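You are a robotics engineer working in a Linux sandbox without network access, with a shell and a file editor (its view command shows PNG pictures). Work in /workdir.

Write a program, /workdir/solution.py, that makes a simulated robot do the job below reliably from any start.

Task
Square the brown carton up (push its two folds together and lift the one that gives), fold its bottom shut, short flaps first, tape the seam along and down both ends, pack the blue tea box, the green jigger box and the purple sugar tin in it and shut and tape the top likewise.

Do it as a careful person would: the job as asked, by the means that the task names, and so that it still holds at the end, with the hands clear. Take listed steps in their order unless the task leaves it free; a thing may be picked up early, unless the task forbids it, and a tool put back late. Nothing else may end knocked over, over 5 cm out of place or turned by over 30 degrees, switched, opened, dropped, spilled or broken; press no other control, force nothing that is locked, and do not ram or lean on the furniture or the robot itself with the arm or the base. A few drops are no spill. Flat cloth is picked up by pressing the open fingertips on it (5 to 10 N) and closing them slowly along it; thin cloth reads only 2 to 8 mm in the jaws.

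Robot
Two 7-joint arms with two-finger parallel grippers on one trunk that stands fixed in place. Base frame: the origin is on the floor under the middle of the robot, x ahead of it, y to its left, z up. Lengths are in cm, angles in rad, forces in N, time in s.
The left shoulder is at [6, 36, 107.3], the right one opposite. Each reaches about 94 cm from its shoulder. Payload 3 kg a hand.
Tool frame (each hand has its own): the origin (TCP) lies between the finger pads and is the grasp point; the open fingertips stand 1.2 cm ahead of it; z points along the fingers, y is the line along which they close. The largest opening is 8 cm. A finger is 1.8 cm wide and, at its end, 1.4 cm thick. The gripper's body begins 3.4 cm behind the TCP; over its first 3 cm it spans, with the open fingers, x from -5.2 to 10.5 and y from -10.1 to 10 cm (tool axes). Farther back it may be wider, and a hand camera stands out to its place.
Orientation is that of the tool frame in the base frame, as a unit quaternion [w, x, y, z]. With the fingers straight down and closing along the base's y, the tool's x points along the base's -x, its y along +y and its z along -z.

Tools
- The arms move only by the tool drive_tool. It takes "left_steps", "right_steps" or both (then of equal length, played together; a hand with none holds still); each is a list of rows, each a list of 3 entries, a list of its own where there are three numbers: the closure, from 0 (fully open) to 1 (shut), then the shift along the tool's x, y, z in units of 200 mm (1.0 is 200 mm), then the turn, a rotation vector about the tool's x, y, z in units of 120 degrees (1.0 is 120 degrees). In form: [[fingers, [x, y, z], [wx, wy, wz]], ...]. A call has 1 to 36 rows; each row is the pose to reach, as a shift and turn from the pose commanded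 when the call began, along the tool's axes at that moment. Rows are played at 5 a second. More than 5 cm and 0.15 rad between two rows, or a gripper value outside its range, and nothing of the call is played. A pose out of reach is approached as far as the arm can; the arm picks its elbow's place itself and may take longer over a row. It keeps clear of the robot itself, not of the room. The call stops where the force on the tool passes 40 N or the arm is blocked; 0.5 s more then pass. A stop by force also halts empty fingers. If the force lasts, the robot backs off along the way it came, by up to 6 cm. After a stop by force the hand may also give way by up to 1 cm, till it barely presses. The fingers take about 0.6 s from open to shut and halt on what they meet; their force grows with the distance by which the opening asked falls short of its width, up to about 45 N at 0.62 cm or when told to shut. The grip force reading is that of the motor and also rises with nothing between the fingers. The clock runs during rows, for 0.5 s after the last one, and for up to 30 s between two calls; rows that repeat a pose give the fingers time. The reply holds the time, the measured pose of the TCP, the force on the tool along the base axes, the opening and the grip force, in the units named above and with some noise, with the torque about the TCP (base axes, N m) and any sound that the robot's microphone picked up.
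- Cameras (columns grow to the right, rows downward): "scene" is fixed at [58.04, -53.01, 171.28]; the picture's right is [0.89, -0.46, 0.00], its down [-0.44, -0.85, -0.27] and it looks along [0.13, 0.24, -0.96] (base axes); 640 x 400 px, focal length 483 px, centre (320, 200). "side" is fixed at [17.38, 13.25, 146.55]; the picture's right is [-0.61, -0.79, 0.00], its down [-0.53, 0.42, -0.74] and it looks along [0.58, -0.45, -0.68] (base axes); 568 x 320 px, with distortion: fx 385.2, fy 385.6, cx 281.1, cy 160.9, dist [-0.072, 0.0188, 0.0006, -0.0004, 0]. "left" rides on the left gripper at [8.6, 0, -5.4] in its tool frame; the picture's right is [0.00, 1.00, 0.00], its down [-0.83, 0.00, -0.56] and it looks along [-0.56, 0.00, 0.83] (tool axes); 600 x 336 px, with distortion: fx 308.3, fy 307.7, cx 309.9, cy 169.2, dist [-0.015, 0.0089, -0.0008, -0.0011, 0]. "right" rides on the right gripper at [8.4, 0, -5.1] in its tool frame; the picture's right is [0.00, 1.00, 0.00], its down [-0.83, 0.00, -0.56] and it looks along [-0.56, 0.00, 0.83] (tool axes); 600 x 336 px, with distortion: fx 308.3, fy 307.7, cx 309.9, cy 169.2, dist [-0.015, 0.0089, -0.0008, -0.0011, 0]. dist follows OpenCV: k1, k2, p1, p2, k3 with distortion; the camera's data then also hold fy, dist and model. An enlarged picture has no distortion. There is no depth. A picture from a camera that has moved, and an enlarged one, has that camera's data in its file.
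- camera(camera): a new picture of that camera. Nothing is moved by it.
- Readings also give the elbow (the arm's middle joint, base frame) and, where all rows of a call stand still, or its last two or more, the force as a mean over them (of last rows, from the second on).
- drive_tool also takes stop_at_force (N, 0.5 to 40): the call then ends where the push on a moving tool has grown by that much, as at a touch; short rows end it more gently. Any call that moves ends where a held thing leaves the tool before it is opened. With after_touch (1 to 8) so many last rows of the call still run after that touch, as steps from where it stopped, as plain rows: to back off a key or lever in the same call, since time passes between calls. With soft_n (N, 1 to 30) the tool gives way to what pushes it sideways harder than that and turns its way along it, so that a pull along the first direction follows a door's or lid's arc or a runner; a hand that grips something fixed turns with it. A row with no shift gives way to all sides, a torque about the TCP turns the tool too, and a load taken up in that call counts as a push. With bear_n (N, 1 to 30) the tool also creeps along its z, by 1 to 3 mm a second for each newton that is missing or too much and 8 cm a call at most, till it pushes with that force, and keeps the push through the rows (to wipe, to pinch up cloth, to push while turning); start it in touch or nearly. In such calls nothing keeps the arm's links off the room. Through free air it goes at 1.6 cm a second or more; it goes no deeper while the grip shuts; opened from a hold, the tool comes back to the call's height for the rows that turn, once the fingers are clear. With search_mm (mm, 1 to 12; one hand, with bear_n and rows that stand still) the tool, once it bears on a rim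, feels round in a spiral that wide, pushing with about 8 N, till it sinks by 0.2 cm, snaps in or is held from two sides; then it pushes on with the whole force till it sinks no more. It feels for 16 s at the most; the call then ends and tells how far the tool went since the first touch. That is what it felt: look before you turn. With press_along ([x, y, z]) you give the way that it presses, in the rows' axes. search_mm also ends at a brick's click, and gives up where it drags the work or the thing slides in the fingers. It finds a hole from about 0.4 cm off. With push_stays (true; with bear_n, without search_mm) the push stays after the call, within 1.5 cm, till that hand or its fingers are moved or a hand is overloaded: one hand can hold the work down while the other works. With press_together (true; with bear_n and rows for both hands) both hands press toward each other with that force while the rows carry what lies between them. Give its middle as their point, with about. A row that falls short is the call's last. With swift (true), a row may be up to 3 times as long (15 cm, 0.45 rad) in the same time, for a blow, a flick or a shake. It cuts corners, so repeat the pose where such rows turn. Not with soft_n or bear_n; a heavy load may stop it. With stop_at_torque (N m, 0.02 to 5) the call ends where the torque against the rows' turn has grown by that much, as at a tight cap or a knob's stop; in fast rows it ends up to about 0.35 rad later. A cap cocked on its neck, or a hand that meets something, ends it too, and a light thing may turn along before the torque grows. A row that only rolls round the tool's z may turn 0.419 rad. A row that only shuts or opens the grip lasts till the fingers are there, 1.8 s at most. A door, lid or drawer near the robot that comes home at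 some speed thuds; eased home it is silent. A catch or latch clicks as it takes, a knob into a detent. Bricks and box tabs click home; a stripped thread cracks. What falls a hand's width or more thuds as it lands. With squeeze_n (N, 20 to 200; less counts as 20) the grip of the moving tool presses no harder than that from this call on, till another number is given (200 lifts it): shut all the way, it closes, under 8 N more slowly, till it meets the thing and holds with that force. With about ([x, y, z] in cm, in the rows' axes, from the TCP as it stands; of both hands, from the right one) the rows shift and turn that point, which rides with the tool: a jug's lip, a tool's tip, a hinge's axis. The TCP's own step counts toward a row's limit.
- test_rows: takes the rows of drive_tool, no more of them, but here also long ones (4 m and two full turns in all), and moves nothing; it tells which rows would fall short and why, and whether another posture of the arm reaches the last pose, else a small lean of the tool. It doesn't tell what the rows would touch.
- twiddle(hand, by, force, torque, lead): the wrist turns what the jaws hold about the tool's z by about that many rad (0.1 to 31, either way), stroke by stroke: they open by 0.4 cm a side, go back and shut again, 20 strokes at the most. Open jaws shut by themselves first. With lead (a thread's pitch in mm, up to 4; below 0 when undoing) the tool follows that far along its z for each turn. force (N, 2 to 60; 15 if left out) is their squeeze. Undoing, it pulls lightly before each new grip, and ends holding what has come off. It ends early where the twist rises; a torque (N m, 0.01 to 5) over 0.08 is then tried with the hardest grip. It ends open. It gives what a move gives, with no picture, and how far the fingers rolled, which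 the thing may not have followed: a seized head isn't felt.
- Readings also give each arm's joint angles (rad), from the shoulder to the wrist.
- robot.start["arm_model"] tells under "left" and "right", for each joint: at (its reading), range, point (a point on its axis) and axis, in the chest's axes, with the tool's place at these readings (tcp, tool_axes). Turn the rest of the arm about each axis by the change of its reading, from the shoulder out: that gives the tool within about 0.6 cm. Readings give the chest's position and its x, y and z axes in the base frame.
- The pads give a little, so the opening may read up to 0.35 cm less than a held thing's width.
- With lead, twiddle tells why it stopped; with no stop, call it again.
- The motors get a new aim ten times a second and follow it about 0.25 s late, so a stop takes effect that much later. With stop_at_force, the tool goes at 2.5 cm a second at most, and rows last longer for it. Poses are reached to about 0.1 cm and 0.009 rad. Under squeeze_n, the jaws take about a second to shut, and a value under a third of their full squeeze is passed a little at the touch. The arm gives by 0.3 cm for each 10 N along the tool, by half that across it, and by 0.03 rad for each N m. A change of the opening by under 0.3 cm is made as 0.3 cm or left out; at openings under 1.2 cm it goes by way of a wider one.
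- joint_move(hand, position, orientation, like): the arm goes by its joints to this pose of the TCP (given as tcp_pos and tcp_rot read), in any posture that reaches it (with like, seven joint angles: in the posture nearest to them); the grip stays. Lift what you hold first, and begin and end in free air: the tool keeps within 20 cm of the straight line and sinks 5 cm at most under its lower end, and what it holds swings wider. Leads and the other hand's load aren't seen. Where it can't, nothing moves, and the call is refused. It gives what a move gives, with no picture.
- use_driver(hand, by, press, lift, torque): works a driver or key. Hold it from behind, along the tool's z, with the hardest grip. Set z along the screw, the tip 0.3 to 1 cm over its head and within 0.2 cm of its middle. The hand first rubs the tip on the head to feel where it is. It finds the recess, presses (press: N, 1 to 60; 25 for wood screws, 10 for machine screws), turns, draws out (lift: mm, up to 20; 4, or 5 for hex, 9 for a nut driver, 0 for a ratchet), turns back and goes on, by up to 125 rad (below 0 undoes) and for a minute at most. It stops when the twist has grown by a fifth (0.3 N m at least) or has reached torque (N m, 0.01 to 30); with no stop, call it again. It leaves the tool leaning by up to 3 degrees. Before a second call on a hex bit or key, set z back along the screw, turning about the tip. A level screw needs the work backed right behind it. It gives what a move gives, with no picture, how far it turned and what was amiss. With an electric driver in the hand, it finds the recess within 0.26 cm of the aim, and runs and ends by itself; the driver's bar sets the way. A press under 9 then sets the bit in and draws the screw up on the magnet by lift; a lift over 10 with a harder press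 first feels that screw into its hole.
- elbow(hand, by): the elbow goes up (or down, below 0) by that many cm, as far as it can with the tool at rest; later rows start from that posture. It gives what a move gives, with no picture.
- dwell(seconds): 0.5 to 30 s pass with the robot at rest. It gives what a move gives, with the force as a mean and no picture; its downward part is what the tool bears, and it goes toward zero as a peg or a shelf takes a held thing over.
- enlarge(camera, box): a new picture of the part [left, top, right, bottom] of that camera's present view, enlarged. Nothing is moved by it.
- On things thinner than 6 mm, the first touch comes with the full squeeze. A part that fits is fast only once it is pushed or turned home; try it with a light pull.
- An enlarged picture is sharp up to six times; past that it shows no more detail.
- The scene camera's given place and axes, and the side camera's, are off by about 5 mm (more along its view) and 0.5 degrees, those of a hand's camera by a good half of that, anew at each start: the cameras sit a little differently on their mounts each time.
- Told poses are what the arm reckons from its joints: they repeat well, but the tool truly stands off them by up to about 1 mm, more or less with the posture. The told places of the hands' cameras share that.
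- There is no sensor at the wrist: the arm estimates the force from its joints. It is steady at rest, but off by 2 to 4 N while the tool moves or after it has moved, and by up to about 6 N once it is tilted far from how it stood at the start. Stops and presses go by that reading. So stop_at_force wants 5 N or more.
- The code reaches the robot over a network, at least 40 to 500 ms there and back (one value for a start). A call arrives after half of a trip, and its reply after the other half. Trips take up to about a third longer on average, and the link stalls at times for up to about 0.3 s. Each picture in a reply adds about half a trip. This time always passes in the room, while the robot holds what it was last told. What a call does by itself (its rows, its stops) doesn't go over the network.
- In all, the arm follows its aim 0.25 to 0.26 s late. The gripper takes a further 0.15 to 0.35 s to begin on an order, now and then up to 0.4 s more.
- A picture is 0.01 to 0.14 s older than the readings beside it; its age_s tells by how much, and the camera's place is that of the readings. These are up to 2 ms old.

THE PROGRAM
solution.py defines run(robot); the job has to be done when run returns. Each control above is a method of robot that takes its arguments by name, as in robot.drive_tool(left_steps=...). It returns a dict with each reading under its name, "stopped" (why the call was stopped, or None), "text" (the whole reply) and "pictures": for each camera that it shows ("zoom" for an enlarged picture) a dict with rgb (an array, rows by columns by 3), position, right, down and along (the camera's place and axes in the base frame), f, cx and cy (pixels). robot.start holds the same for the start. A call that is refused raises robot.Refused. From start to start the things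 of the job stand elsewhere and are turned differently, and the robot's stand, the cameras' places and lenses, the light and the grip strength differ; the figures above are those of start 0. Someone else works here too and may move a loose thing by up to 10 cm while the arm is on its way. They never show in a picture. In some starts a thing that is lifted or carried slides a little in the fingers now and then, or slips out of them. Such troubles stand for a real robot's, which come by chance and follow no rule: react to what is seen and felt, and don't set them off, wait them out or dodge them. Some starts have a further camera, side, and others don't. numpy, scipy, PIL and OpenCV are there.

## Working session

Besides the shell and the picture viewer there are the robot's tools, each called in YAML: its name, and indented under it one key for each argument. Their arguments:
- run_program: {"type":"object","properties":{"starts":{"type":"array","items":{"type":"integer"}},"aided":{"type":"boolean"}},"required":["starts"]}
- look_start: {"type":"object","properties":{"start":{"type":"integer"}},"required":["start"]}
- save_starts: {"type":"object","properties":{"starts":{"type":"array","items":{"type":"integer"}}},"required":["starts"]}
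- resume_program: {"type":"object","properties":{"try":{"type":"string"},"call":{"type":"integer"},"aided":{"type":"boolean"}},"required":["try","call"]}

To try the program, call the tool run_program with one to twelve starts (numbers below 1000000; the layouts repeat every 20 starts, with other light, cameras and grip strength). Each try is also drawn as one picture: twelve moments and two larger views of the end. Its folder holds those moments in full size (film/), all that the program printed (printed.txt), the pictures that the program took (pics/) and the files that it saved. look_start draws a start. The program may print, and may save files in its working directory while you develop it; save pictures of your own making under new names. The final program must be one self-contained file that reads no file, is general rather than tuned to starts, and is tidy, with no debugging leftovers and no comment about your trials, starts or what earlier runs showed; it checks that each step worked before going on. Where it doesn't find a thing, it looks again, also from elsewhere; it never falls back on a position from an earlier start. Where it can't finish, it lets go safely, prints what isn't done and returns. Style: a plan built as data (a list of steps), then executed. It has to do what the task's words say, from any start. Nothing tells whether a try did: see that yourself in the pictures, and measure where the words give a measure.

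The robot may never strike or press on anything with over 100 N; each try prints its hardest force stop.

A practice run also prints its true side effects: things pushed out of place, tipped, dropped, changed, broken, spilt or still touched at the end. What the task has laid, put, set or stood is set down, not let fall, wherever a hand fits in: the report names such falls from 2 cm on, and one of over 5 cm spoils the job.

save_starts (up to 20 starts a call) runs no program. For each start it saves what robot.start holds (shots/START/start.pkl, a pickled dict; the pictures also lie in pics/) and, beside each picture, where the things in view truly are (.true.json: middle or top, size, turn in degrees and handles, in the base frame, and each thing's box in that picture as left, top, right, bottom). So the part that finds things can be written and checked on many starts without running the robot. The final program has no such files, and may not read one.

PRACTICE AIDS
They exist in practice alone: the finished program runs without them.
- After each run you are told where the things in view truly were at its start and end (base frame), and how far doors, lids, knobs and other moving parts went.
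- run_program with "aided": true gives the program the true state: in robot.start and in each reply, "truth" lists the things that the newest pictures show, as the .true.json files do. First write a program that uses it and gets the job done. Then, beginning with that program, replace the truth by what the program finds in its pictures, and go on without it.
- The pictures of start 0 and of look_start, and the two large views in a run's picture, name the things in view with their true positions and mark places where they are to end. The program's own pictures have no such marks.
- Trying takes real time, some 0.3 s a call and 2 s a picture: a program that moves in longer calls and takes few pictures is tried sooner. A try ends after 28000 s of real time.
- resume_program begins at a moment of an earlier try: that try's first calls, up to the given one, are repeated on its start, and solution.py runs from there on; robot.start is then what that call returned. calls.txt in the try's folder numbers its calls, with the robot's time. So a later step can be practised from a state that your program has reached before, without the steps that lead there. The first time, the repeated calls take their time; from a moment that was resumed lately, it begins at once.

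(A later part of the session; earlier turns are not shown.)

```bash
cd /workdir; cat prog/d_job.py
```

```text
# ---------------------------------------------------------------- poses of the hands

def clasp(side, middle, across, half, gap, roll):
    """One of two hands whose fingertips press opposite walls, rolled about the line between them."""
    slope = 13 * cosd(roll)
    out = half + gap + TIP * cosd(slope) + TIP_HALF * abs(sind(slope))
    return (middle + side * across * out + rot(across, -roll) @ Z * TIP * sind(slope),
            facing(side, across, slope, 1, roll))


class Flaps:
    """A pair of opposite flaps, one for each hand. Their angle is 0 when upright and 90 when shut."""

    def __init__(self, carton, top, pair):
        self.span, depth, self.length = FLAPS[pair]
        self.middle = carton.at(z=top - depth)
        self.across = carton.ex if pair == 'short' else -carton.ey

    def axes(self, side, angle):
        """The hinge, the way along the flap and the normal of its outer face."""
        out = side * self.across
        return self.middle + out * self.span, Z * cosd(angle) - out * sind(angle), Z * sind(angle) + out * cosd(angle)

    def on_face(self, side, angle, radius, slope, gap=0.0, camera=-1, face=1):
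        """Fingertips on the outer face (or the inner one, -1), this far from the hinge."""
        hinge, along, normal = self.axes(side, angle)
        R = facing(side, self.across, slope, camera)
        corner = vec(TIP_HALF * np.clip(-6 * face * (R[:, 0] @ normal), -1, 1), 0, TIP)
        return hinge + along * radius + face * normal * (BOARD / 2 + gap) - R @ corner, R

    def on_edge(self, side, angle, slope, gap=0.0):
        """The sides of the fingers against the flap's end."""
        hinge, along, normal = self.axes(side, angle)
        R = facing(side, self.across, slope, -1)
        return hinge + along * self.length + normal * BOARD / 2 + R[:, 0] * (TIP_HALF + gap), R


def clearance(points, blocks):
    """How far the points keep from things (place, size) that stand on the table."""
    gaps = [np.inf]
    for place, size in blocks:
        d = points - place.at(z=size[2] / 2)
        beyond = np.abs(np.column_stack([d @ place.ex, d @ place.ey, d[:, 2]])) - np.array(size) / 2
        gaps.append((np.linalg.norm(np.maximum(beyond, 0), axis=1) + np.minimum(beyond.max(axis=1), 0)).min())
    return min(gaps)


class Grasp:
    """A way of holding one of the things. Turn is the hand's yaw against the thing's, back its offset from the middle."""

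    BODY = np.array([(x, y, -3.4) for x in (-3.2, 0, 3.2) for y in np.linspace(-10, 10, 11)]
                    + [(x, y, -3.4) for x in (-5.2, 6.7, 10.5) for y in (-2.1, 0, 2.1)])

    def __init__(self, name, hand, turn, pitch=0, roll=0, back=0.0, depth=2.2, skew=0):
        self.name, self.hand, self.turn, self.skew = name, hand, turn, skew
        self.pitch, self.roll, self.back, self.depth = pitch, roll, back, depth
        self.width = SIZES[name][1]
        self.opening = 8.0 if skew or roll else min(8.0, self.width + 2.4)
        self.closure = 1 - self.opening / 8

    def pose(self, place, held=False):
        """The hand's pose; once held, the thing has lined up with the pads."""
        yaw = place.yaw + self.turn
        height = SIZES[self.name][2] - self.depth + TIP * cosd(self.pitch)
        R = upright(yaw, self.pitch) if held else upright(yaw + self.skew, self.pitch, self.roll)
        return place.at(z=height + 0.02 * abs(self.roll)) - heading(yaw) * self.back, R

    def clear(self, place, blocks, held=False):
        """Whether the open hand keeps off the table and the other things."""
        p, R = self.pose(place, held)
        fingers = np.array([(x, side * (self.opening / 2 + out), z) for x in (-TIP_HALF, TIP_HALF) for side in (-1, 1)
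                            for out, z in ((0, TIP), (TIP_THICK, TIP), (2.0, -1.0), (2.6, -3.4))])
        body = p + self.BODY @ R.T
        points = np.vstack([body, p + fingers @ R.T])
        return (points[:, 2].min() > TABLE + 0.3 and clearance(points, blocks) > 0.4
                and clearance(body, [(place, SIZES[self.name])]) > 0.3)


def moving_grasps(name):
    """Ways to take a thing wherever it stands, the plainest first."""
    round_thing = name == TIN
    ways = itertools.product(HANDS, range(0, 360, 20 if round_thing else 180), (0,) if round_thing else (0, -11, 11, -22, 22),
                             (0, -10, 10, -20, 20, -30, 30, 40), (0, -9, 9, -17, 17), (0,) if round_thing else (0, -2, 2))

    def awkwardness(way):
        hand, _, skew, pitch, roll, back = way
        return 45 * (hand == 'right') + 2 * abs(skew) + abs(pitch) + 2.5 * abs(roll) + 8 * abs(back)
    return (Grasp(name, hand, turn, pitch, roll, back, skew=skew)
            for hand, turn, skew, pitch, roll, back in sorted(ways, key=awkwardness))


def packing_grasps(name):
    """Shallow grasps, so that the thing reaches far down into the carton; a box hangs with one end low."""
    if name == TIN:
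        return (Grasp(name, 'left', turn, pitch, depth=1.1) for pitch in (0, 8) for turn in range(180, 540, 20))
    return (Grasp(name, 'left', turn, 15, back=2.3, depth=1.2) for turn in (0, 180))


# ---------------------------------------------------------------- the job

FLAT_PLACE = Place(66, -13, -85)      # the flat carton's lower long wall, ex toward the fold that gives
WORK_PLACE = Place(65.5, -11, -22)    # the standing carton, ex along its seam
SHELF = [Place(x, y, yaw) for y in (21.5, 19) for xs in ((60, 71, 82), range(58, 85, 2))
         for yaw in (90, 270, 0, 180) for x in xs]
RELAY = [Place(x, y, yaw) for y in (0, -4, 4, -8, 8) for x in (66, 62, 70, 58) for yaw in range(0, 360, 45)]
HOVER = 5.5


class Job:
    """The steps of the job. Each begins and ends with the hands off the work, and raises Trouble if it fails."""

    def __init__(self, robot):
        self.rig = Rig(robot)
        self.sight = Sight(self.rig)
        self.items = {}
        self.carton = self.gun = self.held = None
        self.top = None

    def survey(self):
        self.rig.rest()
        self.items = {name: self.sight.item(name) for name in SIZES}
        self.carton = self.sight.flat()

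    # ---- the three things

    def blocks(self, but):
        """All that stands on the table, but one thing."""
        if self.top is None:
            carton = self.carton.shifted(LONG_PANEL / 2 - 3), (32, 23.4, 1.2)
        else:
            carton = self.carton, (31.5, 27, 11.5)
        return [carton] + [(place, SIZES[name]) for name, place in self.items.items() if name != but]

    def choose(self, grasps, place, held=False):
        for grasp in grasps:
            arm, (p, R) = self.rig.arm[grasp.hand], grasp.pose(place, held)
            if (arm.spare(p, R) > 0.5 and grasp.clear(place, self.blocks(grasp.name), held)
                    and arm.posture(p, R) is not None):
                return grasp
        return None

    def hover(self, hand, p, R, closure=None, height=HOVER, over=16):
        """Brings a hand above a pose, by a way that clears whatever is lower than `over`."""
        rig = self.rig
        now, turned = rig.aim[hand]
        if np.linalg.norm((p - now)[:2]) > 3 or np.linalg.norm(rotvec_of(turned.T @ R)) > 0.3:
            rig.rise([hand], over)
            rig.travel({hand: rig.above(hand, p, R, over)}, closure)
        rig.go(hand, p + Z * height, R, closure)

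    def take(self, name, grasps, over=16):
        """Grips a thing. It is looked at again from just above, since it may have been moved meanwhile."""
        rig, grasp = self.rig, None
        for _ in range(6):
            place = self.items[name]
            last, grasp = grasp, self.choose(itertools.chain([grasp] if grasp else [], grasps(name)), place)
            need(grasp, 'no hand can get at the %s' % name)
            if last and last.hand != grasp.hand:
                rig.rest([last.hand])
            self.hover(grasp.hand, *grasp.pose(place), grasp.closure, over=over)
            self.items[name] = self.sight.item(name, place, grasp.hand)
            if self.items[name].near(place, 1.0, 8, 180):
                break
        else:
            raise Trouble('the %s is not where it was seen' % name)
        p, R = grasp.pose(self.items[name])
        rig.go(grasp.hand, p + Z * 4, R)
        need(rig.go(grasp.hand, p, step=1.0, stop_at_force=9), 'the fingers met something on the way down')
        rig.jaws(grasp.hand, 1, squeeze_n=20)
        self.held = grasp
        self.check_hold()
        rig.shift(grasp.hand, Z * 3)
        self.check_hold()
        return grasp

    def check_hold(self):
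        grasp = self.held
        if not -0.6 < self.rig.width(grasp.hand) - grasp.width < 0.9:
            self.held = None
            self.rig.jaws(grasp.hand, 0)
            self.rig.rest()
            self.items[grasp.name] = self.sight.item(grasp.name)
            raise Trouble('the %s is not in the fingers' % grasp.name)

    def set_down(self, place):
        rig, grasp = self.rig, self.held
        p, R = grasp.pose(place, held=True)
        self.hover(grasp.hand, p, R, height=1.8, over=10)
        self.check_hold()
        rig.go(grasp.hand, p - Z * 0.5, step=0.25, stop_at_force=7)
        rig.jaws(grasp.hand, grasp.closure)
        self.held, self.items[grasp.name] = None, place
        rig.rise([grasp.hand], 12)

    def free_spot(self, grasp):
        """Where the held thing can be set down: on the left for good, or by the right hand for the left one."""
        name = grasp.name
        length, width, _ = SIZES[name]
        for spot in SHELF if grasp.hand == 'left' else RELAY:
            spot = spot.shifted(turn=-grasp.turn)
            outline = np.array([spot.at(x * length, y * width, 1) for x in np.linspace(-0.5, 0.5, 5) for y in (-0.5, 0, 0.5)])
            if (clearance(outline, self.blocks(name)) > 3.5 and self.choose([grasp], spot, held=True)
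                    and self.choose(packing_grasps(name), spot)):
                return spot
        return None

    def make_room(self):
        """Sets the three things aside, in a row on the left; what only the right hand reaches is handed on."""
        for _ in range(8):
            waiting = [name for name, place in self.items.items() if not self.aside(name)]
            if not waiting:
                return self.rig.rest()
            ways = [self.choose(moving_grasps(name), self.items[name]) for name in waiting]
            ways = sorted(filter(None, ways), key=lambda g: (g.hand, -self.items[g.name].c[1]))
            need(ways, 'no hand can get at the %s' % waiting[0])
            self.rig.rest([h for h in HANDS if h != ways[0].hand])
            grasp = self.take(ways[0].name, moving_grasps)
            self.set_down(self.free_spot(grasp) or self.items[grasp.name])
        raise Trouble('the things are still in the way')

    def aside(self, name):
        place = self.items[name]
        return place.c[1] > 17 and self.choose(packing_grasps(name), place) is not None

    # ---- the flat carton

    def drag(self):
        """Slides the flat carton toward its place under the fingertips: one hand fetches it, two turn it."""
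        rig, flat = self.rig, self.carton
        start, goal = flat.shifted(LONG_PANEL / 2 - 3), FLAT_PLACE.shifted(LONG_PANEL / 2 - 3)
        far = start.distance(goal) > 4
        hands, spread = (('right',), 0) if far else (HANDS, 9)
        turn = 0 if far else np.clip(wrap(goal.yaw - start.yaw), -50, 50)

        def pose(hand, share, height):
            out = SIDE[hand] * heading(-90 + turn * (share - 0.5))
            p = start.toward(goal, share).at(z=TIP + height) + out * spread
            return rig.within_reach(hand, p, upright(bearing(out)))
        rig.rise(hands, 14)
        rig.travel({h: pose(h, 0, 12) for h in hands}, 0.5)
        rig.play({h: [pose(h, 0, 5)] for h in hands})
        self.carton = self.sight.flat(flat)
        if self.carton.near(flat, 2, 8):
            rig.play({h: [pose(h, 0, 1.9)] for h in hands}, step=1.0)
            free = rig.forces()
            rig.play({h: [pose(h, 0, 0.65)] for h in hands}, step=0.25)
            sunk = rig.bear(hands, -Z, free, 9)
            rig.play({h: [pose(h, k, 0.65 - sunk[h]) for k in np.linspace(0, 1, 16)] for h in hands}, step=1.5)
            rig.rise(hands, 14)
            self.carton = self.sight.flat(Place(*goal.c[:2], start.yaw + turn).shifted(3 - LONG_PANEL / 2))

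    def lay_out(self):
        for _ in range(9):
            if self.carton.near(FLAT_PLACE, 2, 6):
                return
            self.drag()
        raise Trouble('the flat carton does not follow the fingers')

    def fold_pose(self, side, opened, press=0.0, lift=0.0, lean=None, roll=None):
        """A hand at one fold of the carton, whose walls are opened by this angle while it rolls on its lower edge."""
        if roll is None:
            level = bearing((LONG_PANEL + SHORT_PANEL * cosd(opened), SHORT_PANEL * sind(opened)))
            roll = level * np.interp(opened, (12, 50), (0, 1)) + np.interp(opened, (100, 148), (0, 15))
        if side < 0:
            x, z = LONG_PANEL * (0.5 - cosd(roll)), LONG_PANEL * sind(roll)
            lean = np.interp(opened, (30, 110, 148), (0, 28, 39)) if lean is None else lean
        else:
            x, z = LONG_PANEL / 2 + SHORT_PANEL * cosd(opened - roll), SHORT_PANEL * sind(opened - roll)
            lean = np.interp(opened, (30, 110), (0, 10))
        R = rot(self.carton.ey, side * lean) @ frame(-Z, side * self.carton.ex)
        below = np.interp(opened, (15, 50), (0.27 if side < 0 else 0.65, 0.8))
        touch = vec(-TIP_HALF - BOARD * min(1, opened / 50), 0, TIP - below)
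        return self.carton.at(x - side * press, 0, BOARD + z + lift) - R @ touch, R

    def squeeze(self, free):
        return np.mean([self.rig.push(h, -SIDE[h] * self.carton.ex, free) for h in HANDS])

    def square_up(self):
        """Pushes the two folds together, lifts the one that gives and folds the walls on till they stay square."""
        rig = self.rig
        for _ in range(4):
            self.lay_out()
            flat = self.carton
            rig.rise(HANDS, 14)
            rig.travel({h: self.fold_pose(SIDE[h], 2, -1.3, 13) for h in HANDS}, 0.35)
            rig.both(self.fold_pose, [(2, -1.3, 5)])
            self.carton = self.sight.flat(flat)
            if self.carton.near(flat, 1.5, 4):
                break
        rig.both(self.fold_pose, [(2, -1.3, 2), (2, -1.3, 1.5)], step=1.0)
        free = rig.forces()
        rig.both(self.fold_pose, [(2, -1.3)], step=0.25)
        need(all(rig.push(h, -Z, free) < 8 for h in HANDS), 'a hand came down on the carton')
        press = 1.0
        for _ in range(4):
            rig.both(self.fold_pose, [(2, press)], step=0.25)
            lack = 33 - self.squeeze(free)
            if abs(lack) < 1.5:
                break
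            press += min(0.6, 0.038 * lack)
        rig.both(self.fold_pose, [(a, np.interp(a, (6, 15, 30), (press, 0.9, 0.3))) for a in (*range(3, 13), *range(14, 31, 2))])
        if self.squeeze(free) > 18:
            rig.both(self.fold_pose, [(a, 0.3) for a in range(28, 1, -2)] + [(2, -1.3)])
            raise Trouble('the fold did not give')
        rig.both(self.fold_pose, [(a, np.interp(a, (30, 45), (0.3, 0))) for a in (*range(33, 133, 3), 134, 136)])
        rig.wait(12)
        rig.both(self.fold_pose, (132, 128, 124, 120))
        rig.both(self.fold_pose, [(120 - 24 * k, 0, 0, np.interp(k, (0, 0.5, 1), (31, 40, 35)), 47.7 - 41.7 * k)
                                  for k in np.linspace(0.1, 1, 10)])
        rig.play({h: [(rig.aim[h][0] + SIDE[h] * self.carton.ex * (3 - SIDE[h]),)] for h in HANDS}, step=0.4)
        rig.play({h: [(rig.aim[h][0] * (1, 1, 0) + SIDE[h] * self.carton.ex * 3 + Z * (TABLE + 25),)] for h in HANDS})
        self.carton = self.sight.tube(self.carton)

    # ---- the squared carton

    def grip_walls(self, pose, across):
        """Closes both hands, standing 1 cm off, on the walls; gives the readings from before."""
        rig = self.rig
        free = rig.forces()
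        rig.both(pose, [-0.45], step=0.25)
        need(np.mean([rig.push(h, -SIDE[h] * across, free) for h in HANDS]) > 3, 'the carton is not between the hands')
        return free

    def stand_up(self):
        """Lifts the tube between the fingertips and stands it with the bottom flaps up."""
        rig, tube = self.rig, self.carton
        goal = Place(*WORK_PLACE.c[:2], FLAT_PLACE.yaw)

        def pose(side, gap, turned=0, height=HALF_WIDTH):
            place = tube.toward(goal, turned / 90)
            middle = place.at(z=height) + rot(place.ex, -turned) @ (1.2 * Z - 1.5 * place.ey)
            return clasp(side, middle, place.ex, HALF_LENGTH, gap, turned - 25)
        rig.rise(HANDS, 25)
        rig.travel({h: (tube.at(SIDE[h] * 19, 0, 25), facing(SIDE[h], tube.ex, 55, 1)) for h in HANDS}, 0.35)
        rig.both(pose, [(4, 0, 12), (1.2, 0, HALF_WIDTH)])
        self.grip_walls(pose, tube.ex)
        rig.both(pose, [(-0.45, a, min(15, 10 + a / 6)) for a in range(0, 91, 6)] + [(-0.45, 90, 12.3)], step=2)
        rig.both(pose, [(-0.45, 90, 11.7), (1, 90, 11.7)], step=0.25)
        rig.both(pose, [(5, 90, 13)])
        rig.play({h: [(goal.at(SIDE[h] * 19, 0, 27), facing(SIDE[h], goal.ex, 40, 1))] for h in HANDS})
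        self.top = BOTTOM_UP
        self.carton = self.sight.standing(goal, self.top, short=0, long=0)

    def fold_bottom_short_flaps(self):
        """Folds them well past square and holds them, so that they stay down under the long flaps."""
        rig, flaps = self.rig, Flaps(self.carton, self.top, 'short')

        def pose(side, angle, gap=0):
            return flaps.on_face(side, angle, np.interp(angle, (30, 60, 90, 125, 140), (4, 3, 2, 1.7, 1.9)),
                                 np.interp(angle, (0, 90, 125, 150), (25, 35, 45, 50)), gap, camera=1)
        rig.rise(HANDS, 27)
        rig.travel({h: flaps.on_face(SIDE[h], 0, 10, 40, 7, camera=1) for h in HANDS}, 0.35)
        rig.both(pose, [(0, 2)])
        rig.both(pose, range(0, 151, 5))
        rig.wait(15)
        rig.both(pose, range(140, 40, -10))
        rig.play({h: [flaps.on_face(SIDE[h], 0, 10, 40, 6, camera=1)] for h in HANDS})
        self.carton = self.sight.standing(self.carton, self.top, short=84, long=0)

    def turn_seam_ahead(self):
        """Turns the carton on the table by one of its long flaps."""
        rig, start = self.rig, self.carton

        def pose(share, lift):
            place = start.toward(WORK_PLACE, share)
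            return place.at(0, -FLAPS['long'][0], self.top + 4.9 + lift), upright(place.yaw)
        rig.rest(['left'])
        rig.rise(['right'], 30)
        rig.travel({'right': pose(0, 8)}, 0.5)
        need(rig.go('right', *pose(0, 0), step=1.0, stop_at_force=9), 'the fingers met the flap\'s edge')
        rig.jaws('right', 1, 5, squeeze_n=20)
        need(0.1 < rig.width('right') < 0.8, 'the flap is not in the fingers')
        rig.play({'right': [pose(k, 0.1) for k in np.linspace(0, 1, 14)]})
        rig.jaws('right', 0.5, 4)
        rig.go('right', *pose(1, 8))
        self.carton = self.sight.standing(WORK_PLACE, self.top, short=84, long=0)

    def come_down(self, pose, station, closure):
        """Brings both hands over the carton's flaps and then down to their first poses."""
        rig = self.rig
        rig.rise(HANDS, self.top + 11)
        rig.travel({h: rig.above(h, *pose(SIDE[h], *station), self.top + 11) for h in HANDS}, closure)
        rig.both(pose, [station], step=2.5)

    def draw_back(self):
        """Takes both hands up over the flaps and apart."""
        rig = self.rig
        rig.rise(HANDS, self.top + 11)
        rig.play({h: [(rig.aim[h][0] - SIDE[h] * 9 * Y,)] for h in HANDS})

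    def raise_flaps(self, flaps, closure):
        """Pushes splayed flaps up by their ends; a push from below would lift the whole carton."""
        self.come_down(flaps.on_edge, (-80, 90, 1.5), closure)
        self.rig.both(flaps.on_edge, [(a, np.interp(a, (-50, -10), (90, 75))) for a in range(-80, -9, 5)])

    def fold_top_short_flaps(self):
        rig, flaps = self.rig, Flaps(self.carton, self.top, 'short')

        def pose(side, angle):
            return flaps.on_face(side, angle, np.interp(angle, (0, 45, 90, 140), (4.6, 4, 3, 2.8)), 72)
        self.raise_flaps(flaps, 0.35)
        rig.both(pose, range(0, 148, 7))
        rig.wait(15)
        rig.both(pose, range(140, 40, -10))
        self.draw_back()
        self.carton = self.sight.standing(self.carton, self.top, short=84, long=-82)

    def fold_long_flaps(self):
        rig, flaps = self.rig, Flaps(self.carton, self.top, 'long')

        def pose(side, angle, gap=0):
            return flaps.on_face(side, angle, np.interp(angle, (0, 45, 90), (5.3, 4.5, 3.1)),
                                 np.interp(angle, (0, 60), (72, 50)), gap)
        if self.top == TOP_UP:
            self.raise_flaps(flaps, 0.1)
        else:
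            self.come_down(pose, (0, 2), 0.1)
        free = rig.forces()
        for first in (0, 35, 70):
            rig.both(pose, range(first, first + 31, 5))
            need(all(np.linalg.norm(rig.force(h) - free[h]) < 25 for h in HANDS), 'the long flaps are jammed')
        rig.wait(10)
        rig.both(pose, range(90, 20, -10))
        self.draw_back()
        self.carton = self.sight.standing(self.carton, self.top, short=84, long=53)

    def turn_over(self):
        """Lifts the carton between the fingertips and rolls it half round, onto its taped bottom."""
        rig, start = self.rig, self.carton

        def pose(side, gap, roll=-180, height=11.0):
            place = start.toward(WORK_PLACE, 1 + roll / 180)
            return clasp(side, place.at(z=height), -place.ey, HALF_WIDTH, gap, roll)
        rig.rise(HANDS, 30)
        rig.travel({h: (start.at(0, -SIDE[h] * 17, 30), facing(SIDE[h], -start.ey, 60, 1)) for h in HANDS}, 0.35)
        rig.both(pose, [(8, roll, 24 + roll / 45) for roll in range(0, -181, -30)] + [(4, -180, 11), (1.2, -180, 11)])
        self.grip_walls(pose, -start.ey)
        rig.both(pose, [(-0.45, roll, 15.5) for roll in np.linspace(-180, 0, 25)] + [(-0.45, 0, 6.5)], step=2)
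        rig.both(pose, [(-0.45, 0, 5.85), (1, 0, 5.85)], step=0.25)
        rig.both(pose, [(5, 0, 8)])
        rig.play({h: [(WORK_PLACE.at(0, -SIDE[h] * 15, 24), facing(SIDE[h], -WORK_PLACE.ey, 45, 1))] for h in HANDS})
        self.top = TOP_UP
        self.carton = self.sight.standing(WORK_PLACE, self.top, short=0, long=0)

    def splay_flaps(self, pair):
        """Bends two top flaps outward till they stay level, so that a hand can come down to the rim."""
        rig, flaps = self.rig, Flaps(self.carton, self.top, pair)

        def pose(side, angle, gap=0):
            slope = np.interp(angle, (0, 90), (74, 85) if pair == 'long' else (85, 88))
            radius = np.interp(angle, (0, 60, 90, 140), (flaps.length - 1.4, flaps.length - 2, 3.5, 3))
            return flaps.on_face(side, -angle, radius, slope, gap, face=-1)
        self.come_down(pose, (0, 0.8), 0.5)
        rig.both(pose, range(0, 146, 5))
        rig.wait(10)
        rig.both(pose, range(135, 45, -10))
        self.draw_back()
        self.carton = self.sight.standing(self.carton, self.top, short=-82 if pair == 'short' else 0, long=-82)

    def pack(self, name, enter, leave):
        """Lowers a thing into the carton at `enter` along the seam, and moves it on to `leave` to make room."""
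        rig = self.rig
        rig.rest(['right'])
        grasp = self.take(name, packing_grasps, over=self.top + 9)
        carton = self.carton
        yaw = carton.yaw + (180 if name == TIN else 90)
        R = upright(yaw)

        def point(x, height):
            return carton.at(x, 0, height) - heading(yaw) * 0.8 * grasp.back
        rig.rise(['left'], self.top + 9)
        rig.travel({'left': (point(enter, self.top + 9), R)})
        self.check_hold()
        rig.go('left', point(enter, self.top + 3))
        rig.go('left', point(enter, self.top - 3.3), step=0.5, stop_at_force=7)
        low = rig.pose('left')[0][2] - TABLE + 0.15
        need(low < self.top - 2, 'the %s does not go into the carton' % name)
        if leave != enter:
            rig.play({'left': [(point(enter, low),), (point(leave + 0.4, low),), (point(leave, low),)]}, step=0.5)
        self.check_hold()
        rig.jaws('left', 1 - (rig.width('left') + 0.8) / 8)
        self.held = None
        del self.items[name]
        rig.rise(['left'], self.top + 9)

    # ---- the tape

    def gun_grasp(self):
        return self.gun.at(*GUN_GRASP), upright(self.gun.yaw + 180)

    def roller(self, x, z, lean):
        """The right hand's pose with the roller at x along the seam and z over the shut flaps, the handle leaning ahead."""
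        carton = self.carton
        axes = rot(carton.ey, -lean) @ np.column_stack([-Z, carton.ex, -carton.ey])
        return carton.at(x, 0, self.top + z) + axes @ (GUN_GRASP - GUN_ROLLER), axes * (-1, 1, -1)

    def gun_way(self):
        """The way of the held gun between its place and the carton."""
        p, R = self.gun_grasp()
        return [(p + Z * 2, R), (p + vec(-2, 1, 13), R), (vec(60, -52, 104), R), (vec(68, -42, 114), self.roller(0, 0, 0)[1])]

    def check_gun(self):
        need(abs(self.rig.width('right') - HANDLE_WIDTH) < 0.5, 'the tape gun is not in the fingers')

    def take_gun(self):
        rig = self.rig
        rig.rise(['right'], 30)
        self.gun = self.sight.gun()
        for _ in range(5):
            place = self.gun
            self.hover('right', *self.gun_grasp(), 0.2, height=6, over=20)
            self.gun = self.sight.gun(place)
            if self.gun.near(place, 1.0, 5):
                break
        p, R = self.gun_grasp()
        rig.go('right', p + Z * 4.5, R)
        need(rig.go('right', p, step=1.0, stop_at_force=9), 'the fingers met the tape gun on the way down')
        rig.jaws('right', 1, 6, squeeze_n=200)
        self.check_gun()
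        rig.play({'right': self.gun_way()})
        self.check_gun()

    def put_gun_back(self):
        rig = self.rig
        rig.play({'right': self.gun_way()[::-1]})
        self.check_gun()
        rig.go('right', self.gun_grasp()[0] - Z * 0.2, step=0.25, stop_at_force=10)
        rig.jaws('right', 0.2)
        rig.rest()

    def hold_down(self, x, y, R):
        """Presses the long flaps shut with the left hand, which also keeps the carton from sliding."""
        rig = self.rig
        rig.rise(['left'], self.top + 9)
        rig.travel({'left': (self.carton.at(x, y, self.top + 9), R)}, 0.5)
        rig.go('left', self.carton.at(x, y, self.top + 6))
        free = rig.forces()
        rig.go('left', self.carton.at(x, y, self.top + 1.7), step=1.0)
        rig.go('left', self.carton.at(x, y, self.top + 0.7), step=0.2)
        rig.bear(['left'], -Z, free, 16)

    def roll(self, stations, step=0.5):
        self.rig.play({'right': [self.roller(*station) for station in stations]}, step=step)
        self.check_gun()

    def press_roller(self, before, station, direction, wanted):
        """Presses the roller on; gives by how much it had to go further than reckoned."""
        self.roll([before])
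        free = self.rig.forces()
        self.roll([station], 0.25)
        return self.rig.bear(['right'], direction, free, wanted, give=0.12, limit=0.8)['right']

    def tape_seam(self):
        """Runs the tape up the far end, along the seam and down the near end, and cuts it."""
        rig, carton = self.rig, self.carton
        self.hold_down(-7, 0, rot(carton.ey, -12) @ upright(carton.yaw + 180))
        self.roll([(16, 1, 5), (13.5, -5.1, 5)], 4)
        rig.sounds.clear()
        x = -self.press_roller((12, -5.1, 5), (10.2, -5.1, 5), -carton.ex, 5.5)
        self.roll([(10.2 + x, -0.6, 5), (10.9 + x, 0.4, 5), (10.5 + x, 1.3, 5), (9.7 + x, 1.9, 5)])
        z = 0.9 - self.press_roller((8.3, 1.9, 5), (8.3, 0.9, 5), -Z, 6)
        self.roll([(6, z, 5)])
        need(rig.heard('rip'), 'the tape did not take on the carton')
        rig.shift('left', Z * 5)
        rig.shift('left', Z * 3 + carton.ey * 20)
        self.roll([(0, z, 25), (-8, z, 45)], 0.6)
        self.hold_down(-1.5, 5, rot(carton.ex, -25) @ upright(carton.yaw - 90))
        self.roll([(-10, z + 0.1, 50), (-12.2, z + 0.1, 55), (-12.2, -1.1, 55)], 0.4)
        x = self.press_roller((-12, -1.4, 55), (-9.7, -1.5, 55), carton.ex, 7)
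        self.roll([(-9.7 + x, -6.4, 55)])
        self.roll([(-13, -6.4, 55), (-21, -6.4, 35)], 0.6)
        need(rig.heard('snap'), 'the tape is not cut')
        rig.shift('left', Z * 6)
        rig.shift('left', Z * 5 + carton.ey * 20)
        self.roll([(-18, 0, 20), (-14, 6, 5)], 4)

    def clear_hands(self):
        self.rig.rest()

    def let_go(self):
        self.rig.rest()


PLAN = [
    ('find the carton and the things', Job.survey),
    ('set the things aside', Job.make_room),
    ('square the carton up', Job.square_up),
    ('stand the carton bottom up', Job.stand_up),
    ('fold the bottom\'s short flaps', Job.fold_bottom_short_flaps),
    ('turn the seam ahead', Job.turn_seam_ahead),
    ('fold the bottom\'s long flaps', Job.fold_long_flaps),
    ('take the tape gun', Job.take_gun),
    ('tape the bottom', Job.tape_seam),
    ('put the tape gun back', Job.put_gun_back),
    ('turn the carton over', Job.turn_over),
    ('bend the top\'s long flaps out', Job.splay_flaps, 'long'),
    ('bend the top\'s short flaps out', Job.splay_flaps, 'short'),
    ('pack the blue tea box', Job.pack, BLUE, 3.3, 3.3),
    ('pack the green jigger box', Job.pack, GREEN, -2.7, 1.1),
    ('pack the purple sugar tin', Job.pack, TIN, -5.3, -5.3),
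    ('fold the top\'s short flaps', Job.fold_top_short_flaps),
    ('fold the top\'s long flaps', Job.fold_long_flaps),
    ('take the tape gun again', Job.take_gun),
    ('tape the top', Job.tape_seam),
    ('put the tape gun back again', Job.put_gun_back),
    ('clear the hands', Job.clear_hands),
]
```

```bash
cd /workdir; cat prog/c_aided.py prog/z_dev.py build dry.py tools.py lay.py log.py mont.py; ls shots/7 shots/7/pics; ls runs | tail -5
```

```text
class Sight:
    def __init__(self, rig):
        self.rig = rig
    def truth(self, *cams):
        T = {}
        for cam in cams:
            try: T.update({t['name']: t for t in self.rig.robot.camera(camera=cam)['truth']})
            except self.rig.robot.Refused: pass
        return T
    def find(self, name, cams=('scene', 'left', 'right', 'side')):
        for cam in cams:
            T = self.truth(cam)
            if name in T: return T
        raise Trouble('no ' + name)
    def item(self, name, near=None, hand=None):
        t = self.find(name, ((hand,) if hand else ()) + ('scene', 'left', 'right', 'side'))[name]
        yaw = 0 if name == TIN else t['yaw'] if near is None else near.yaw + wrap(t['yaw'] - near.yaw, 180)
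        return Place(*t['centre'][:2], near.yaw if name == TIN and near else yaw)
    def gun(self, near=None):
        if near is None: self.rig.travel({'right': (vec(58, -60, 108), upright(180))})
        t = self.find('teal tape gun', ('right', 'scene', 'side'))['teal tape gun']
        return Place(*t['centre'][:2], t['yaw'])
    def flat(self, near=None):
        t = self.find('brown carton')['brown carton']
        p = Place(*t['centre'][:2], t['yaw']); print('   flat', p, 'expected', near)
        return p
    def tube(self, near): return self.flat(near)
    def standing(self, near, top, **k):
        T = self.truth('scene')
        if 'brown carton' not in T: T.update(self.truth('right', 'left', 'side'))
        t = T['brown carton']; p = Place(*t['centre'][:2], t['yaw']); p = p.shifted(0, 6.67 if t['centre'][2] > 83 else -6.67)
        p = Place(*p.c[:2], near.yaw + wrap(p.yaw - near.yaw, 180))
        print('   carton', p, 'expected', near, 'tilt', t['tilt'], ' '.join('%s=%.0f' % (''.join(w[0] for w in n[13:].split()), t['now']) for n, t in sorted(T.items()) if 'now' in t))
        return p


class Counted:
    def __init__(self, robot, n):
        self.robot, self.n, self.start, self.Refused = robot, n, robot.start, robot.Refused
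    def __getattr__(self, name):
        def call(**kw):
            self.n += 1
            r = getattr(self.robot, name)(**kw)
            if name in ('drive_tool', 'joint_move'):
                with open('log.txt', 'a') as f:
                    import sys, json
                    fr, where = sys._getframe(1), []
                    while fr: where.append(fr.f_code.co_name); fr = fr.f_back
                    f.write(json.dumps({'n': self.n, 'where': [w for w in where[::-1] if w not in ('run', '<module>', 'play') and w[0] != '_' and w != 'run_path'], 'hands': [h for h in HANDS if h + '_steps' in kw or kw.get('hand') == h], 'heard': r.get('heard'), 'stopped': r['stopped'], 'clock': r.get('clock'),
                                        **{k: v for k, v in r.items() if k.startswith(HANDS)}}) + '\n')
            if name == 'drive_tool' and VERBOSE:
                print('     #%d' % self.n, *['%s %s F%s w%.1f' % (h[0], np.round(r[h + '_tcp_pos'], 1).tolist(), r[h + '_force'], r[h + '_width']) for h in HANDS if h + '_steps' in kw], r.get('heard') or '', (r['stopped'] or '')[:60])
            return r
        return call


def run(robot):
    import json, traceback
    robot = Counted(robot, STATE['call'] if STATE else 0)
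    job = Job(robot)
    P = lambda p: p and [*p.c[:2], p.yaw]
    if STATE:
        job.items = {n: Place(*p) for n, p in STATE['items'].items()}
        job.carton, job.gun, job.top = STATE['carton'] and Place(*STATE['carton']), STATE['gun'] and Place(*STATE['gun']), STATE['top']
        job.rig.closure = STATE['closure']; job.rig.aim = {h: (np.array(p), np.array(R)) for h, (p, R) in STATE['aim'].items()}
        for k, v in STATE.get('more', {}).items(): setattr(job, k, v)
    for k, (words, action, *args) in enumerate(PLAN):
        if k < FIRST: continue
        with open('states.txt', 'a') as f:
            f.write(json.dumps({'step': k, 'call': robot.n, 'items': {n: P(p) for n, p in job.items.items()}, 'carton': P(job.carton), 'gun': P(job.gun), 'top': job.top,
                                'closure': job.rig.closure, 'aim': {h: [p.tolist(), R.tolist()] for h, (p, R) in job.rig.aim.items()}}) + '\n')
        if k > LAST: break
        print('%d %s (call %d, t=%.0f)' % (k, words, robot.n, job.rig.reply.get('clock', 0)))
        try:
            action(job, *args)
        except Exception as e:
            print('FAILED', k, repr(e), [(f.name, f.lineno) for f in traceback.extract_tb(e.__traceback__)][1:])
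            print(job.rig.reply.get('text', '')[:1200])
            break
    for cam in ('scene', 'side'):
        try: robot.camera(camera=cam)
        except robot.Refused: pass
#!/usr/bin/env python3
"""build [aided|sight|final] [last=N] [from=RUN:STEP] [v]"""
import sys, json, glob
a = sys.argv[1:]; opt = dict(x.split('=') for x in a if '=' in x)
R = lambda n: open('/workdir/prog/%s.py' % n).read()
s = R('a_geom') + R('b_rig') + R('c_aided' if 'aided' in a else 'c_sight') + R('d_job')
if 'final' in a:
    s += R('e_run')
else:
    state, first = None, 0
    if 'from' in opt:
        run, first = opt['from'].split(':'); first = int(first)
        d = glob.glob('/workdir/runs/%s*' % run)[0]
        state = [j for j in map(json.loads, open(d + '/states.txt')) if j['step'] == first][0]
        print('resume', d, 'call', state['call'])
    s += '\nSTATE = %r\nFIRST, LAST, VERBOSE = %d, %d, %r\n' % (state, first, int(opt.get('last', 99)), 'v' in a) + R('z_dev')
open('/workdir/solution.py', 'w').write(s)
"""kinematic dry run: python3 dry.py starts..."""
import sys, pickle, copy, time
import lay
G = {}
for n in ('a_geom', 'b_rig', 'd_job'): exec(compile(open('/workdir/prog/%s.py' % n).read(), n, 'exec'), G)
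globals().update({k: v for k, v in G.items() if not k.startswith('__')})
SOFT = ('fingers', 'press on', 'between', 'tape', 'does not go')
def soft_need(c, msg):
    if not c and not any(w in msg for w in SOFT): raise Trouble(msg)
G['need'] = soft_need
BOXES = [((-3.2, 3.2), (-10, 10), (-9.5, -3.4)), ((6.7, 10.5), (-2.1, 2.1), (-7.5, -3.4)), ((-6.5, -3.2), (-2.1, 2.1), (-9, -4.5)), ((-4.5, 4.5), (-4.5, 4.5), (-25, -9.5))]
PTS = np.array([(x, y, z) for bx, by, bz in BOXES for x in np.linspace(*bx, 3) for y in np.linspace(*by, 5) for z in np.linspace(*bz, 4)])
def boxdist(P):
    return min(np.linalg.norm(np.maximum(np.abs(P - np.mean(b, 1)) - np.diff(b, axis=1)[:, 0] / 2, 0), axis=1).min() for b in BOXES)
class Fake:
    class Refused(Exception): pass
    def __init__(s, k):
        s.start = pickle.load(open('/workdir/shots/%d/start.pkl' % k, 'rb')); s.r = dict(s.start); s.r['stopped'] = None
        chest = np.array(s.start['chest position']); s.arm = {h: Arm(s.start['arm_model'][h], chest) for h in HANDS}
        s.q = {h: np.array(s.start[h + '_joint angles']) for h in HANDS}; s.cmd = {}
        for h in HANDS:
            w, x, y, z = s.start[h + '_tcp_rot']; s.cmd[h] = (np.array(s.start[h + '_tcp_pos']), Rotation.from_quat([x, y, z, w]).as_matrix())
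        s.reset(); s.calls = s.rows = 0
    def reset(s): s.worst = (0,); s.gap = (99,); s.low = (99,); s.margin = (9,); s.spare = (99,)
    def dwell(s, seconds): return s.r
    def elbow(s, hand, by):
        A = s.arm[hand]; q = s.q[hand]; p, R = s.cmd[hand]; z0 = A.forward(q)[2][3][2]; s.calls += 1
        for _ in range(80):
            now, _, P, ax = A.forward(q); n = np.linalg.svd(np.vstack([np.cross(ax, now - P).T / 30, ax.T]))[2][-1]
            c = [A.solve(p, R, q + d * .04 * n, .03) for d in (1, -1)]; c = [(A.forward(k)[2][3][2] * np.sign(by), k) for k, m in c if m < .1]
            if not c: break
            z, k = max(c, key=lambda a: a[0])
            if z < P[3][2] * np.sign(by) + .005 or abs(P[3][2] - z0) > abs(by): break
            q = k
        s.q[hand] = q; s.r[hand + '_joint angles'] = q.tolist(); s.r[hand + '_elbow'] = A.forward(q)[2][3].tolist(); return s.r
    def drive_tool(s, **kw):
        s.calls += 1; base = dict(s.cmd); hs = [h for h in HANDS if h + '_steps' in kw]
        line = [f.f_lineno for f in frames() if f.f_code.co_filename == 'd_job']
        for i in range(len(kw[hs[0] + '_steps'])):
            s.rows += 1
            for h in hs:
                g, d, w = kw[h + '_steps'][i]; p0, R0 = base[h]
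                p, R = p0 + R0 @ np.array(d) * 20, R0 @ spin(np.array(w) * math.radians(120)); s.cmd[h] = (p, R); A = s.arm[h]
                s.q[h], m = A.solve(p, R, s.q[h], .03)
                if 'rows' in sys.argv: print('       ', h, np.round(p, 1), np.round(s.q[h], 2), round(m, 1), line)
                s.worst = max(s.worst, (round(m, 2), h, line, np.round(s.q[h], 2).tolist())); s.spare = min(s.spare, (round(A.spare(p, R), 1), h, line))
                mg = np.minimum(s.q[h] - A.low, A.high - s.q[h]); s.margin = min(s.margin, (round(mg.min(), 2), h, 'q%d' % (mg.argmin() + 1), line))
                s.low = min(s.low, (round((p + PTS @ R.T)[:, 2].min() - 74, 1), h, line))
                x, y, z, w = Rotation.from_matrix(R).as_quat()
                s.r.update({h + '_tcp_pos': p.tolist(), h + '_tcp_rot': [w, x, y, z], h + '_joint angles': s.q[h].tolist(), h + '_width': 8 * (1 - g), h + '_elbow': A.forward(s.q[h])[2][3].tolist()})
            (pl, Rl), (pr, Rr) = s.cmd['left'], s.cmd['right']
            if np.linalg.norm(pl - pr) < 45: s.gap = min(s.gap, (round(boxdist((pl + PTS @ Rl.T - pr) @ Rr), 1), line))
        return s.r
def frames():
    f = sys._getframe()
    while f: yield f; f = f.f_back
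class FakeSight:
    def __init__(s, rig): pass
    def item(s, name, near=None, hand=None):
        if near: return near
        t = T[name]; return Place(*t['centre'][:2], 0 if name == TIN else t['yaw'])
    def gun(s, near=None): return near or Place(*T.get('teal tape gun', {'centre': [80, -62]})['centre'][:2], 10)
    def flat(s, near=None): return near or Place(*T['brown carton']['centre'][:2], T['brown carton']['yaw'])
    def tube(s, near): return near
    def standing(s, near, *a, **k): return near
G['Sight'] = FakeSight; Job.check_hold = lambda s: None
Job.squeeze = lambda s, free: 33 if s.rig.aim['right'][0][2] < 76 else 0
Rig.bear = lambda s, hands, *a, **k: dict.fromkeys(hands, 0.)
take0, set0 = Job.take, Job.set_down
def take(s, name, *a, **k):
    g = take0(s, name, *a, **k); print('     take', name, s.items[name], g.hand, 'turn', g.turn, 'skew', g.skew, 'pitch', g.pitch, 'roll', g.roll, 'back', g.back, end=' '); return g
def set_down(s, place): print('->', place); set0(s, place)
Job.take, Job.set_down = take, set_down
opt = dict(a.split('=') for a in sys.argv[1:] if '=' in a)
for k in [int(a) for a in sys.argv[1:] if a.isdigit()]:
    T = lay.truth(k); r = Fake(k); job = Job(r); print('START', k)
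    for i, (words, action, *args) in enumerate(PLAN[:int(opt.get('last', 99)) + 1]):
        r.reset(); t = time.time()
        try: action(job, *args)
        except Trouble as e: print('  TROUBLE', i, words, e); break
        if 'v' in sys.argv or r.worst[0] > .15 or r.gap[0] < 3 or r.low[0] < 1:
            print('  %d %s: miss' % (i, words), r.worst if r.worst[0] > .15 else '-', 'gap', r.gap, 'low', r.low, 'margin', r.margin, 'spare', r.spare, '%.0fs' % (time.time() - t))
    print('  calls', r.calls, 'rows', r.rows)
import sys,json,glob,os
exec(open('/workdir/src/base0.py').read()); exec(open('/workdir/src/kin0.py').read())
from mont import mont
def load(name):
    name=name[:-4] if name.endswith('.png') else name
    c={k:(np.array(v) if isinstance(v,list) else v) for k,v in json.load(open(name+'.json')).items()}
    c['rgb']=cv2.imread(name+'.png')[...,::-1].copy(); return c
def ortho(c,o,u,v,ur,vr,s=30,grid=2,gain=1.0):
    U,V=np.meshgrid(np.arange(ur[0],ur[1],1/s),np.arange(vr[1],vr[0],-1/s))
    P=o+U.reshape(-1,1)*u+V.reshape(-1,1)*v
    uv=project(c,P).reshape(*U.shape,2).astype(np.float32)
    im=cv2.remap(c['rgb'],uv[...,0]-.5,uv[...,1]-.5,cv2.INTER_CUBIC)[...,::-1]
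    im=np.clip(im*float(gain),0,255).astype(np.uint8).copy(); ov=im.copy()
    if grid:
        for a in np.arange(math.ceil(ur[0]/grid)*grid,ur[1],grid):
            x=int(round((a-ur[0])*s)); cv2.line(ov,(x,0),(x,9999),(255,255,0),1); cv2.putText(im,'%g'%a,(x+1,im.shape[0]-3),0,.4,(0,0,255));cv2.putText(ov,'%g'%a,(x+1,im.shape[0]-3),0,.4,(0,0,255))
        for a in np.arange(math.ceil(vr[0]/grid)*grid,vr[1],grid):
            y=int(round((vr[1]-a)*s)); cv2.line(ov,(0,y),(9999,y),(255,255,0),1); cv2.putText(im,'%g'%a,(1,y-2),0,.4,(0,0,255));cv2.putText(ov,'%g'%a,(1,y-2),0,.4,(0,0,255))
    return cv2.addWeighted(im,.7,ov,.3,0)
def lastrun(k=0): return sorted(glob.glob('/workdir/runs/*'),key=lambda d:int(os.path.basename(d).split('_')[0]))[-1-k]
import pickle
S0=pickle.load(open('/workdir/shots/4/start.pkl','rb'))
ARM={h:Arm(S0['arm_model'][h],np.array(S0['chest position'])) for h in HANDS}
def follow(h,poses,q=None,show=True):
    A=ARM[h]; q=A.q0.copy() if q is None else q; p0,R0,_,_=A.fk(q)
    for p1,R1 in poses:
        w=rv(R0.T@R1); k=max(1,math.ceil(np.linalg.norm(p1-p0)/4),math.ceil(np.linalg.norm(w)/.13)); worst=0; mm=9
        for j in range(1,k+1):
            q,e=A.ik(p0+(p1-p0)*j/k,R0@Rot.from_rotvec(w*j/k).as_matrix(),q,n=20,centre=.05); worst=max(worst,e); mm=min(mm,np.minimum(q-A.lo,A.hi-q).min())
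        if show: print(np.round(p1,1),'err %.2f margin %.2f'%(worst,mm),np.round(q,2),'wrist',np.round(A.fk(q)[2][4],0))
        p0,R0=p1,R1
    return q
from tools import *
def truth(k):
    T={}
    for f in sorted(glob.glob('/workdir/shots/%d/pics/*.true.json'%k)):
        j=json.load(open(f)); j=j if isinstance(j,list) else j.get('things',j)
        for t in j: T[t['name']]=t
    if 'brown carton' not in T:
        for n,xo in (('brown carton back wall',13),('brown carton left wall',-3),('brown carton right wall',16)):
            if n in T:
                a=np.array(T[n]['axis']); ex=np.array([-a[1],a[0],0]); ex=ex*np.sign(ex@(np.array(T[n]['pivot'])-T[n]['centre']))*(-1 if 'right' in n else 1)
                T['brown carton']={'centre':np.round(np.array(T[n]['centre'])-xo*ex,1).tolist(),'yaw':math.degrees(math.atan2(ex[1],ex[0]))}; break
    return T
if __name__=='__main__':
    S=6; tiles=[]
    for k in range(20):
        T=truth(k); im=np.full((110*S//2,70*S//2*1+60,3),255,np.uint8)
        P=lambda p:(int((p[0]-40)*3),int((35-p[1])*3))
        def rect(c,yaw,xr,yr,col):
            R=rot(Z,yaw)[:2,:2]; cv2.polylines(im,[np.array([P(np.array(c[:2])+R@np.array(q)) for q in ((xr[0],yr[0]),(xr[1],yr[0]),(xr[1],yr[1]),(xr[0],yr[1]))])],True,col,1)
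        c=T.get('brown carton',{'centre':[0,0],'yaw':0}); rect(c['centre'],c['yaw'],(-9.5,22.5),(-11.6,11.6),(0,80,160)); rect(c['centre'],c['yaw'],(20,22.5),(-11.6,-9),(0,0,255))
        s='%2d carton %s %4d'%(k,c['centre'][:2],c['yaw'])
        for n,col,sz in (('blue tea box',(255,0,0),(4.75,2.5)),('green jigger box',(0,160,0),(4.5,2.2)),('purple sugar tin',(160,0,160),(2.8,2.8)),('teal tape gun',(160,160,0),(15,6)),('leaflet',(0,0,0),None)):
            t=[v for m,v in T.items() if n in m]
            if not t: continue
            t=t[0]
            if sz is None: sz=np.array(t['size'][:2])/2
            rect(t['centre'],t['yaw'],(-sz[0],sz[0]),(-sz[1],sz[1]),col); s+=' | %s %s %d'%(n[0],t['centre'][:2],t['yaw'])
        for h,y in (('l',36),('r',-36)): cv2.circle(im,P((6,y)),78*3,(200,200,200))
        cv2.putText(im,str(k),(3,14),0,.5,0); im[:,-1]=0; im[-1]=0; tiles.append(im); print(s)
    cv2.imwrite('v/m.png',np.vstack([np.hstack(tiles[i:i+7]+[tiles[0]*0]*(7-len(tiles[i:i+7]))) for i in range(0,20,7)]))
"""log.py RUN from to [q]"""
import sys, json, glob, numpy as np
d = glob.glob('/workdir/runs/%s*' % sys.argv[1])[0]
for j in map(json.loads, open(d + '/log.txt')):
    if int(sys.argv[2]) <= j['n'] <= int(sys.argv[3]):
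        hs = [h for h in j['hands'] if h in sys.argv or not ('left' in sys.argv or 'right' in sys.argv)]
        if hs: print(j['n'], '/'.join(j['where'][-3:]), *['| %s %s ' % (h[0], ' '.join('%.1f' % v for v in j[h + '_tcp_pos'])) + ('q ' + ' '.join('%.2f' % v for v in j[h + '_joint angles']) if 'q' in sys.argv else 'F %s w%.2f' % (' '.join('%.0f' % v for v in j[h + '_force']), j[h + '_width'])) for h in hs], j['heard'] or '', (j['stopped'] or '')[:50])
import sys,cv2,numpy as np
def mont(files,out,cols=3,w=640,labels=None):
    ims=[]
    for i,f in enumerate(files):
        im=cv2.imread(f) if isinstance(f,str) else f
        if im is None: im=np.zeros((400,640,3),np.uint8)
        im=cv2.resize(im,(w,int(im.shape[0]*w/im.shape[1])),interpolation=cv2.INTER_AREA if im.shape[1]>w else cv2.INTER_CUBIC)
        l=labels[i] if labels else (f[-34:] if isinstance(f,str) else str(i))
        cv2.putText(im,l,(4,14),0,0.45,(0,255,255),1)
        ims.append(im)
    h=max(i.shape[0] for i in ims)
    ims=[np.pad(i,((0,h-i.shape[0]),(0,0),(0,0))) for i in ims]
    while len(ims)%cols: ims.append(np.zeros_like(ims[0]))
    cv2.imwrite(out,np.vstack([np.hstack(ims[r:r+cols]) for r in range(0,len(ims),cols)]))
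if __name__=='__main__':
    mont(sys.argv[4:],sys.argv[1],int(sys.argv[2]),int(sys.argv[3]))
shots/7:
pics
start.pkl

shots/7/pics:
000_left.json
000_left.png
000_left.true.json
000_right.json
000_right.png
000_right.true.json
000_scene.json
000_scene.png
000_scene.true.json
000_side.json
000_side.png
000_side.true.json
048_start7
049_start7
050_start7
051_start7
052_start7
```

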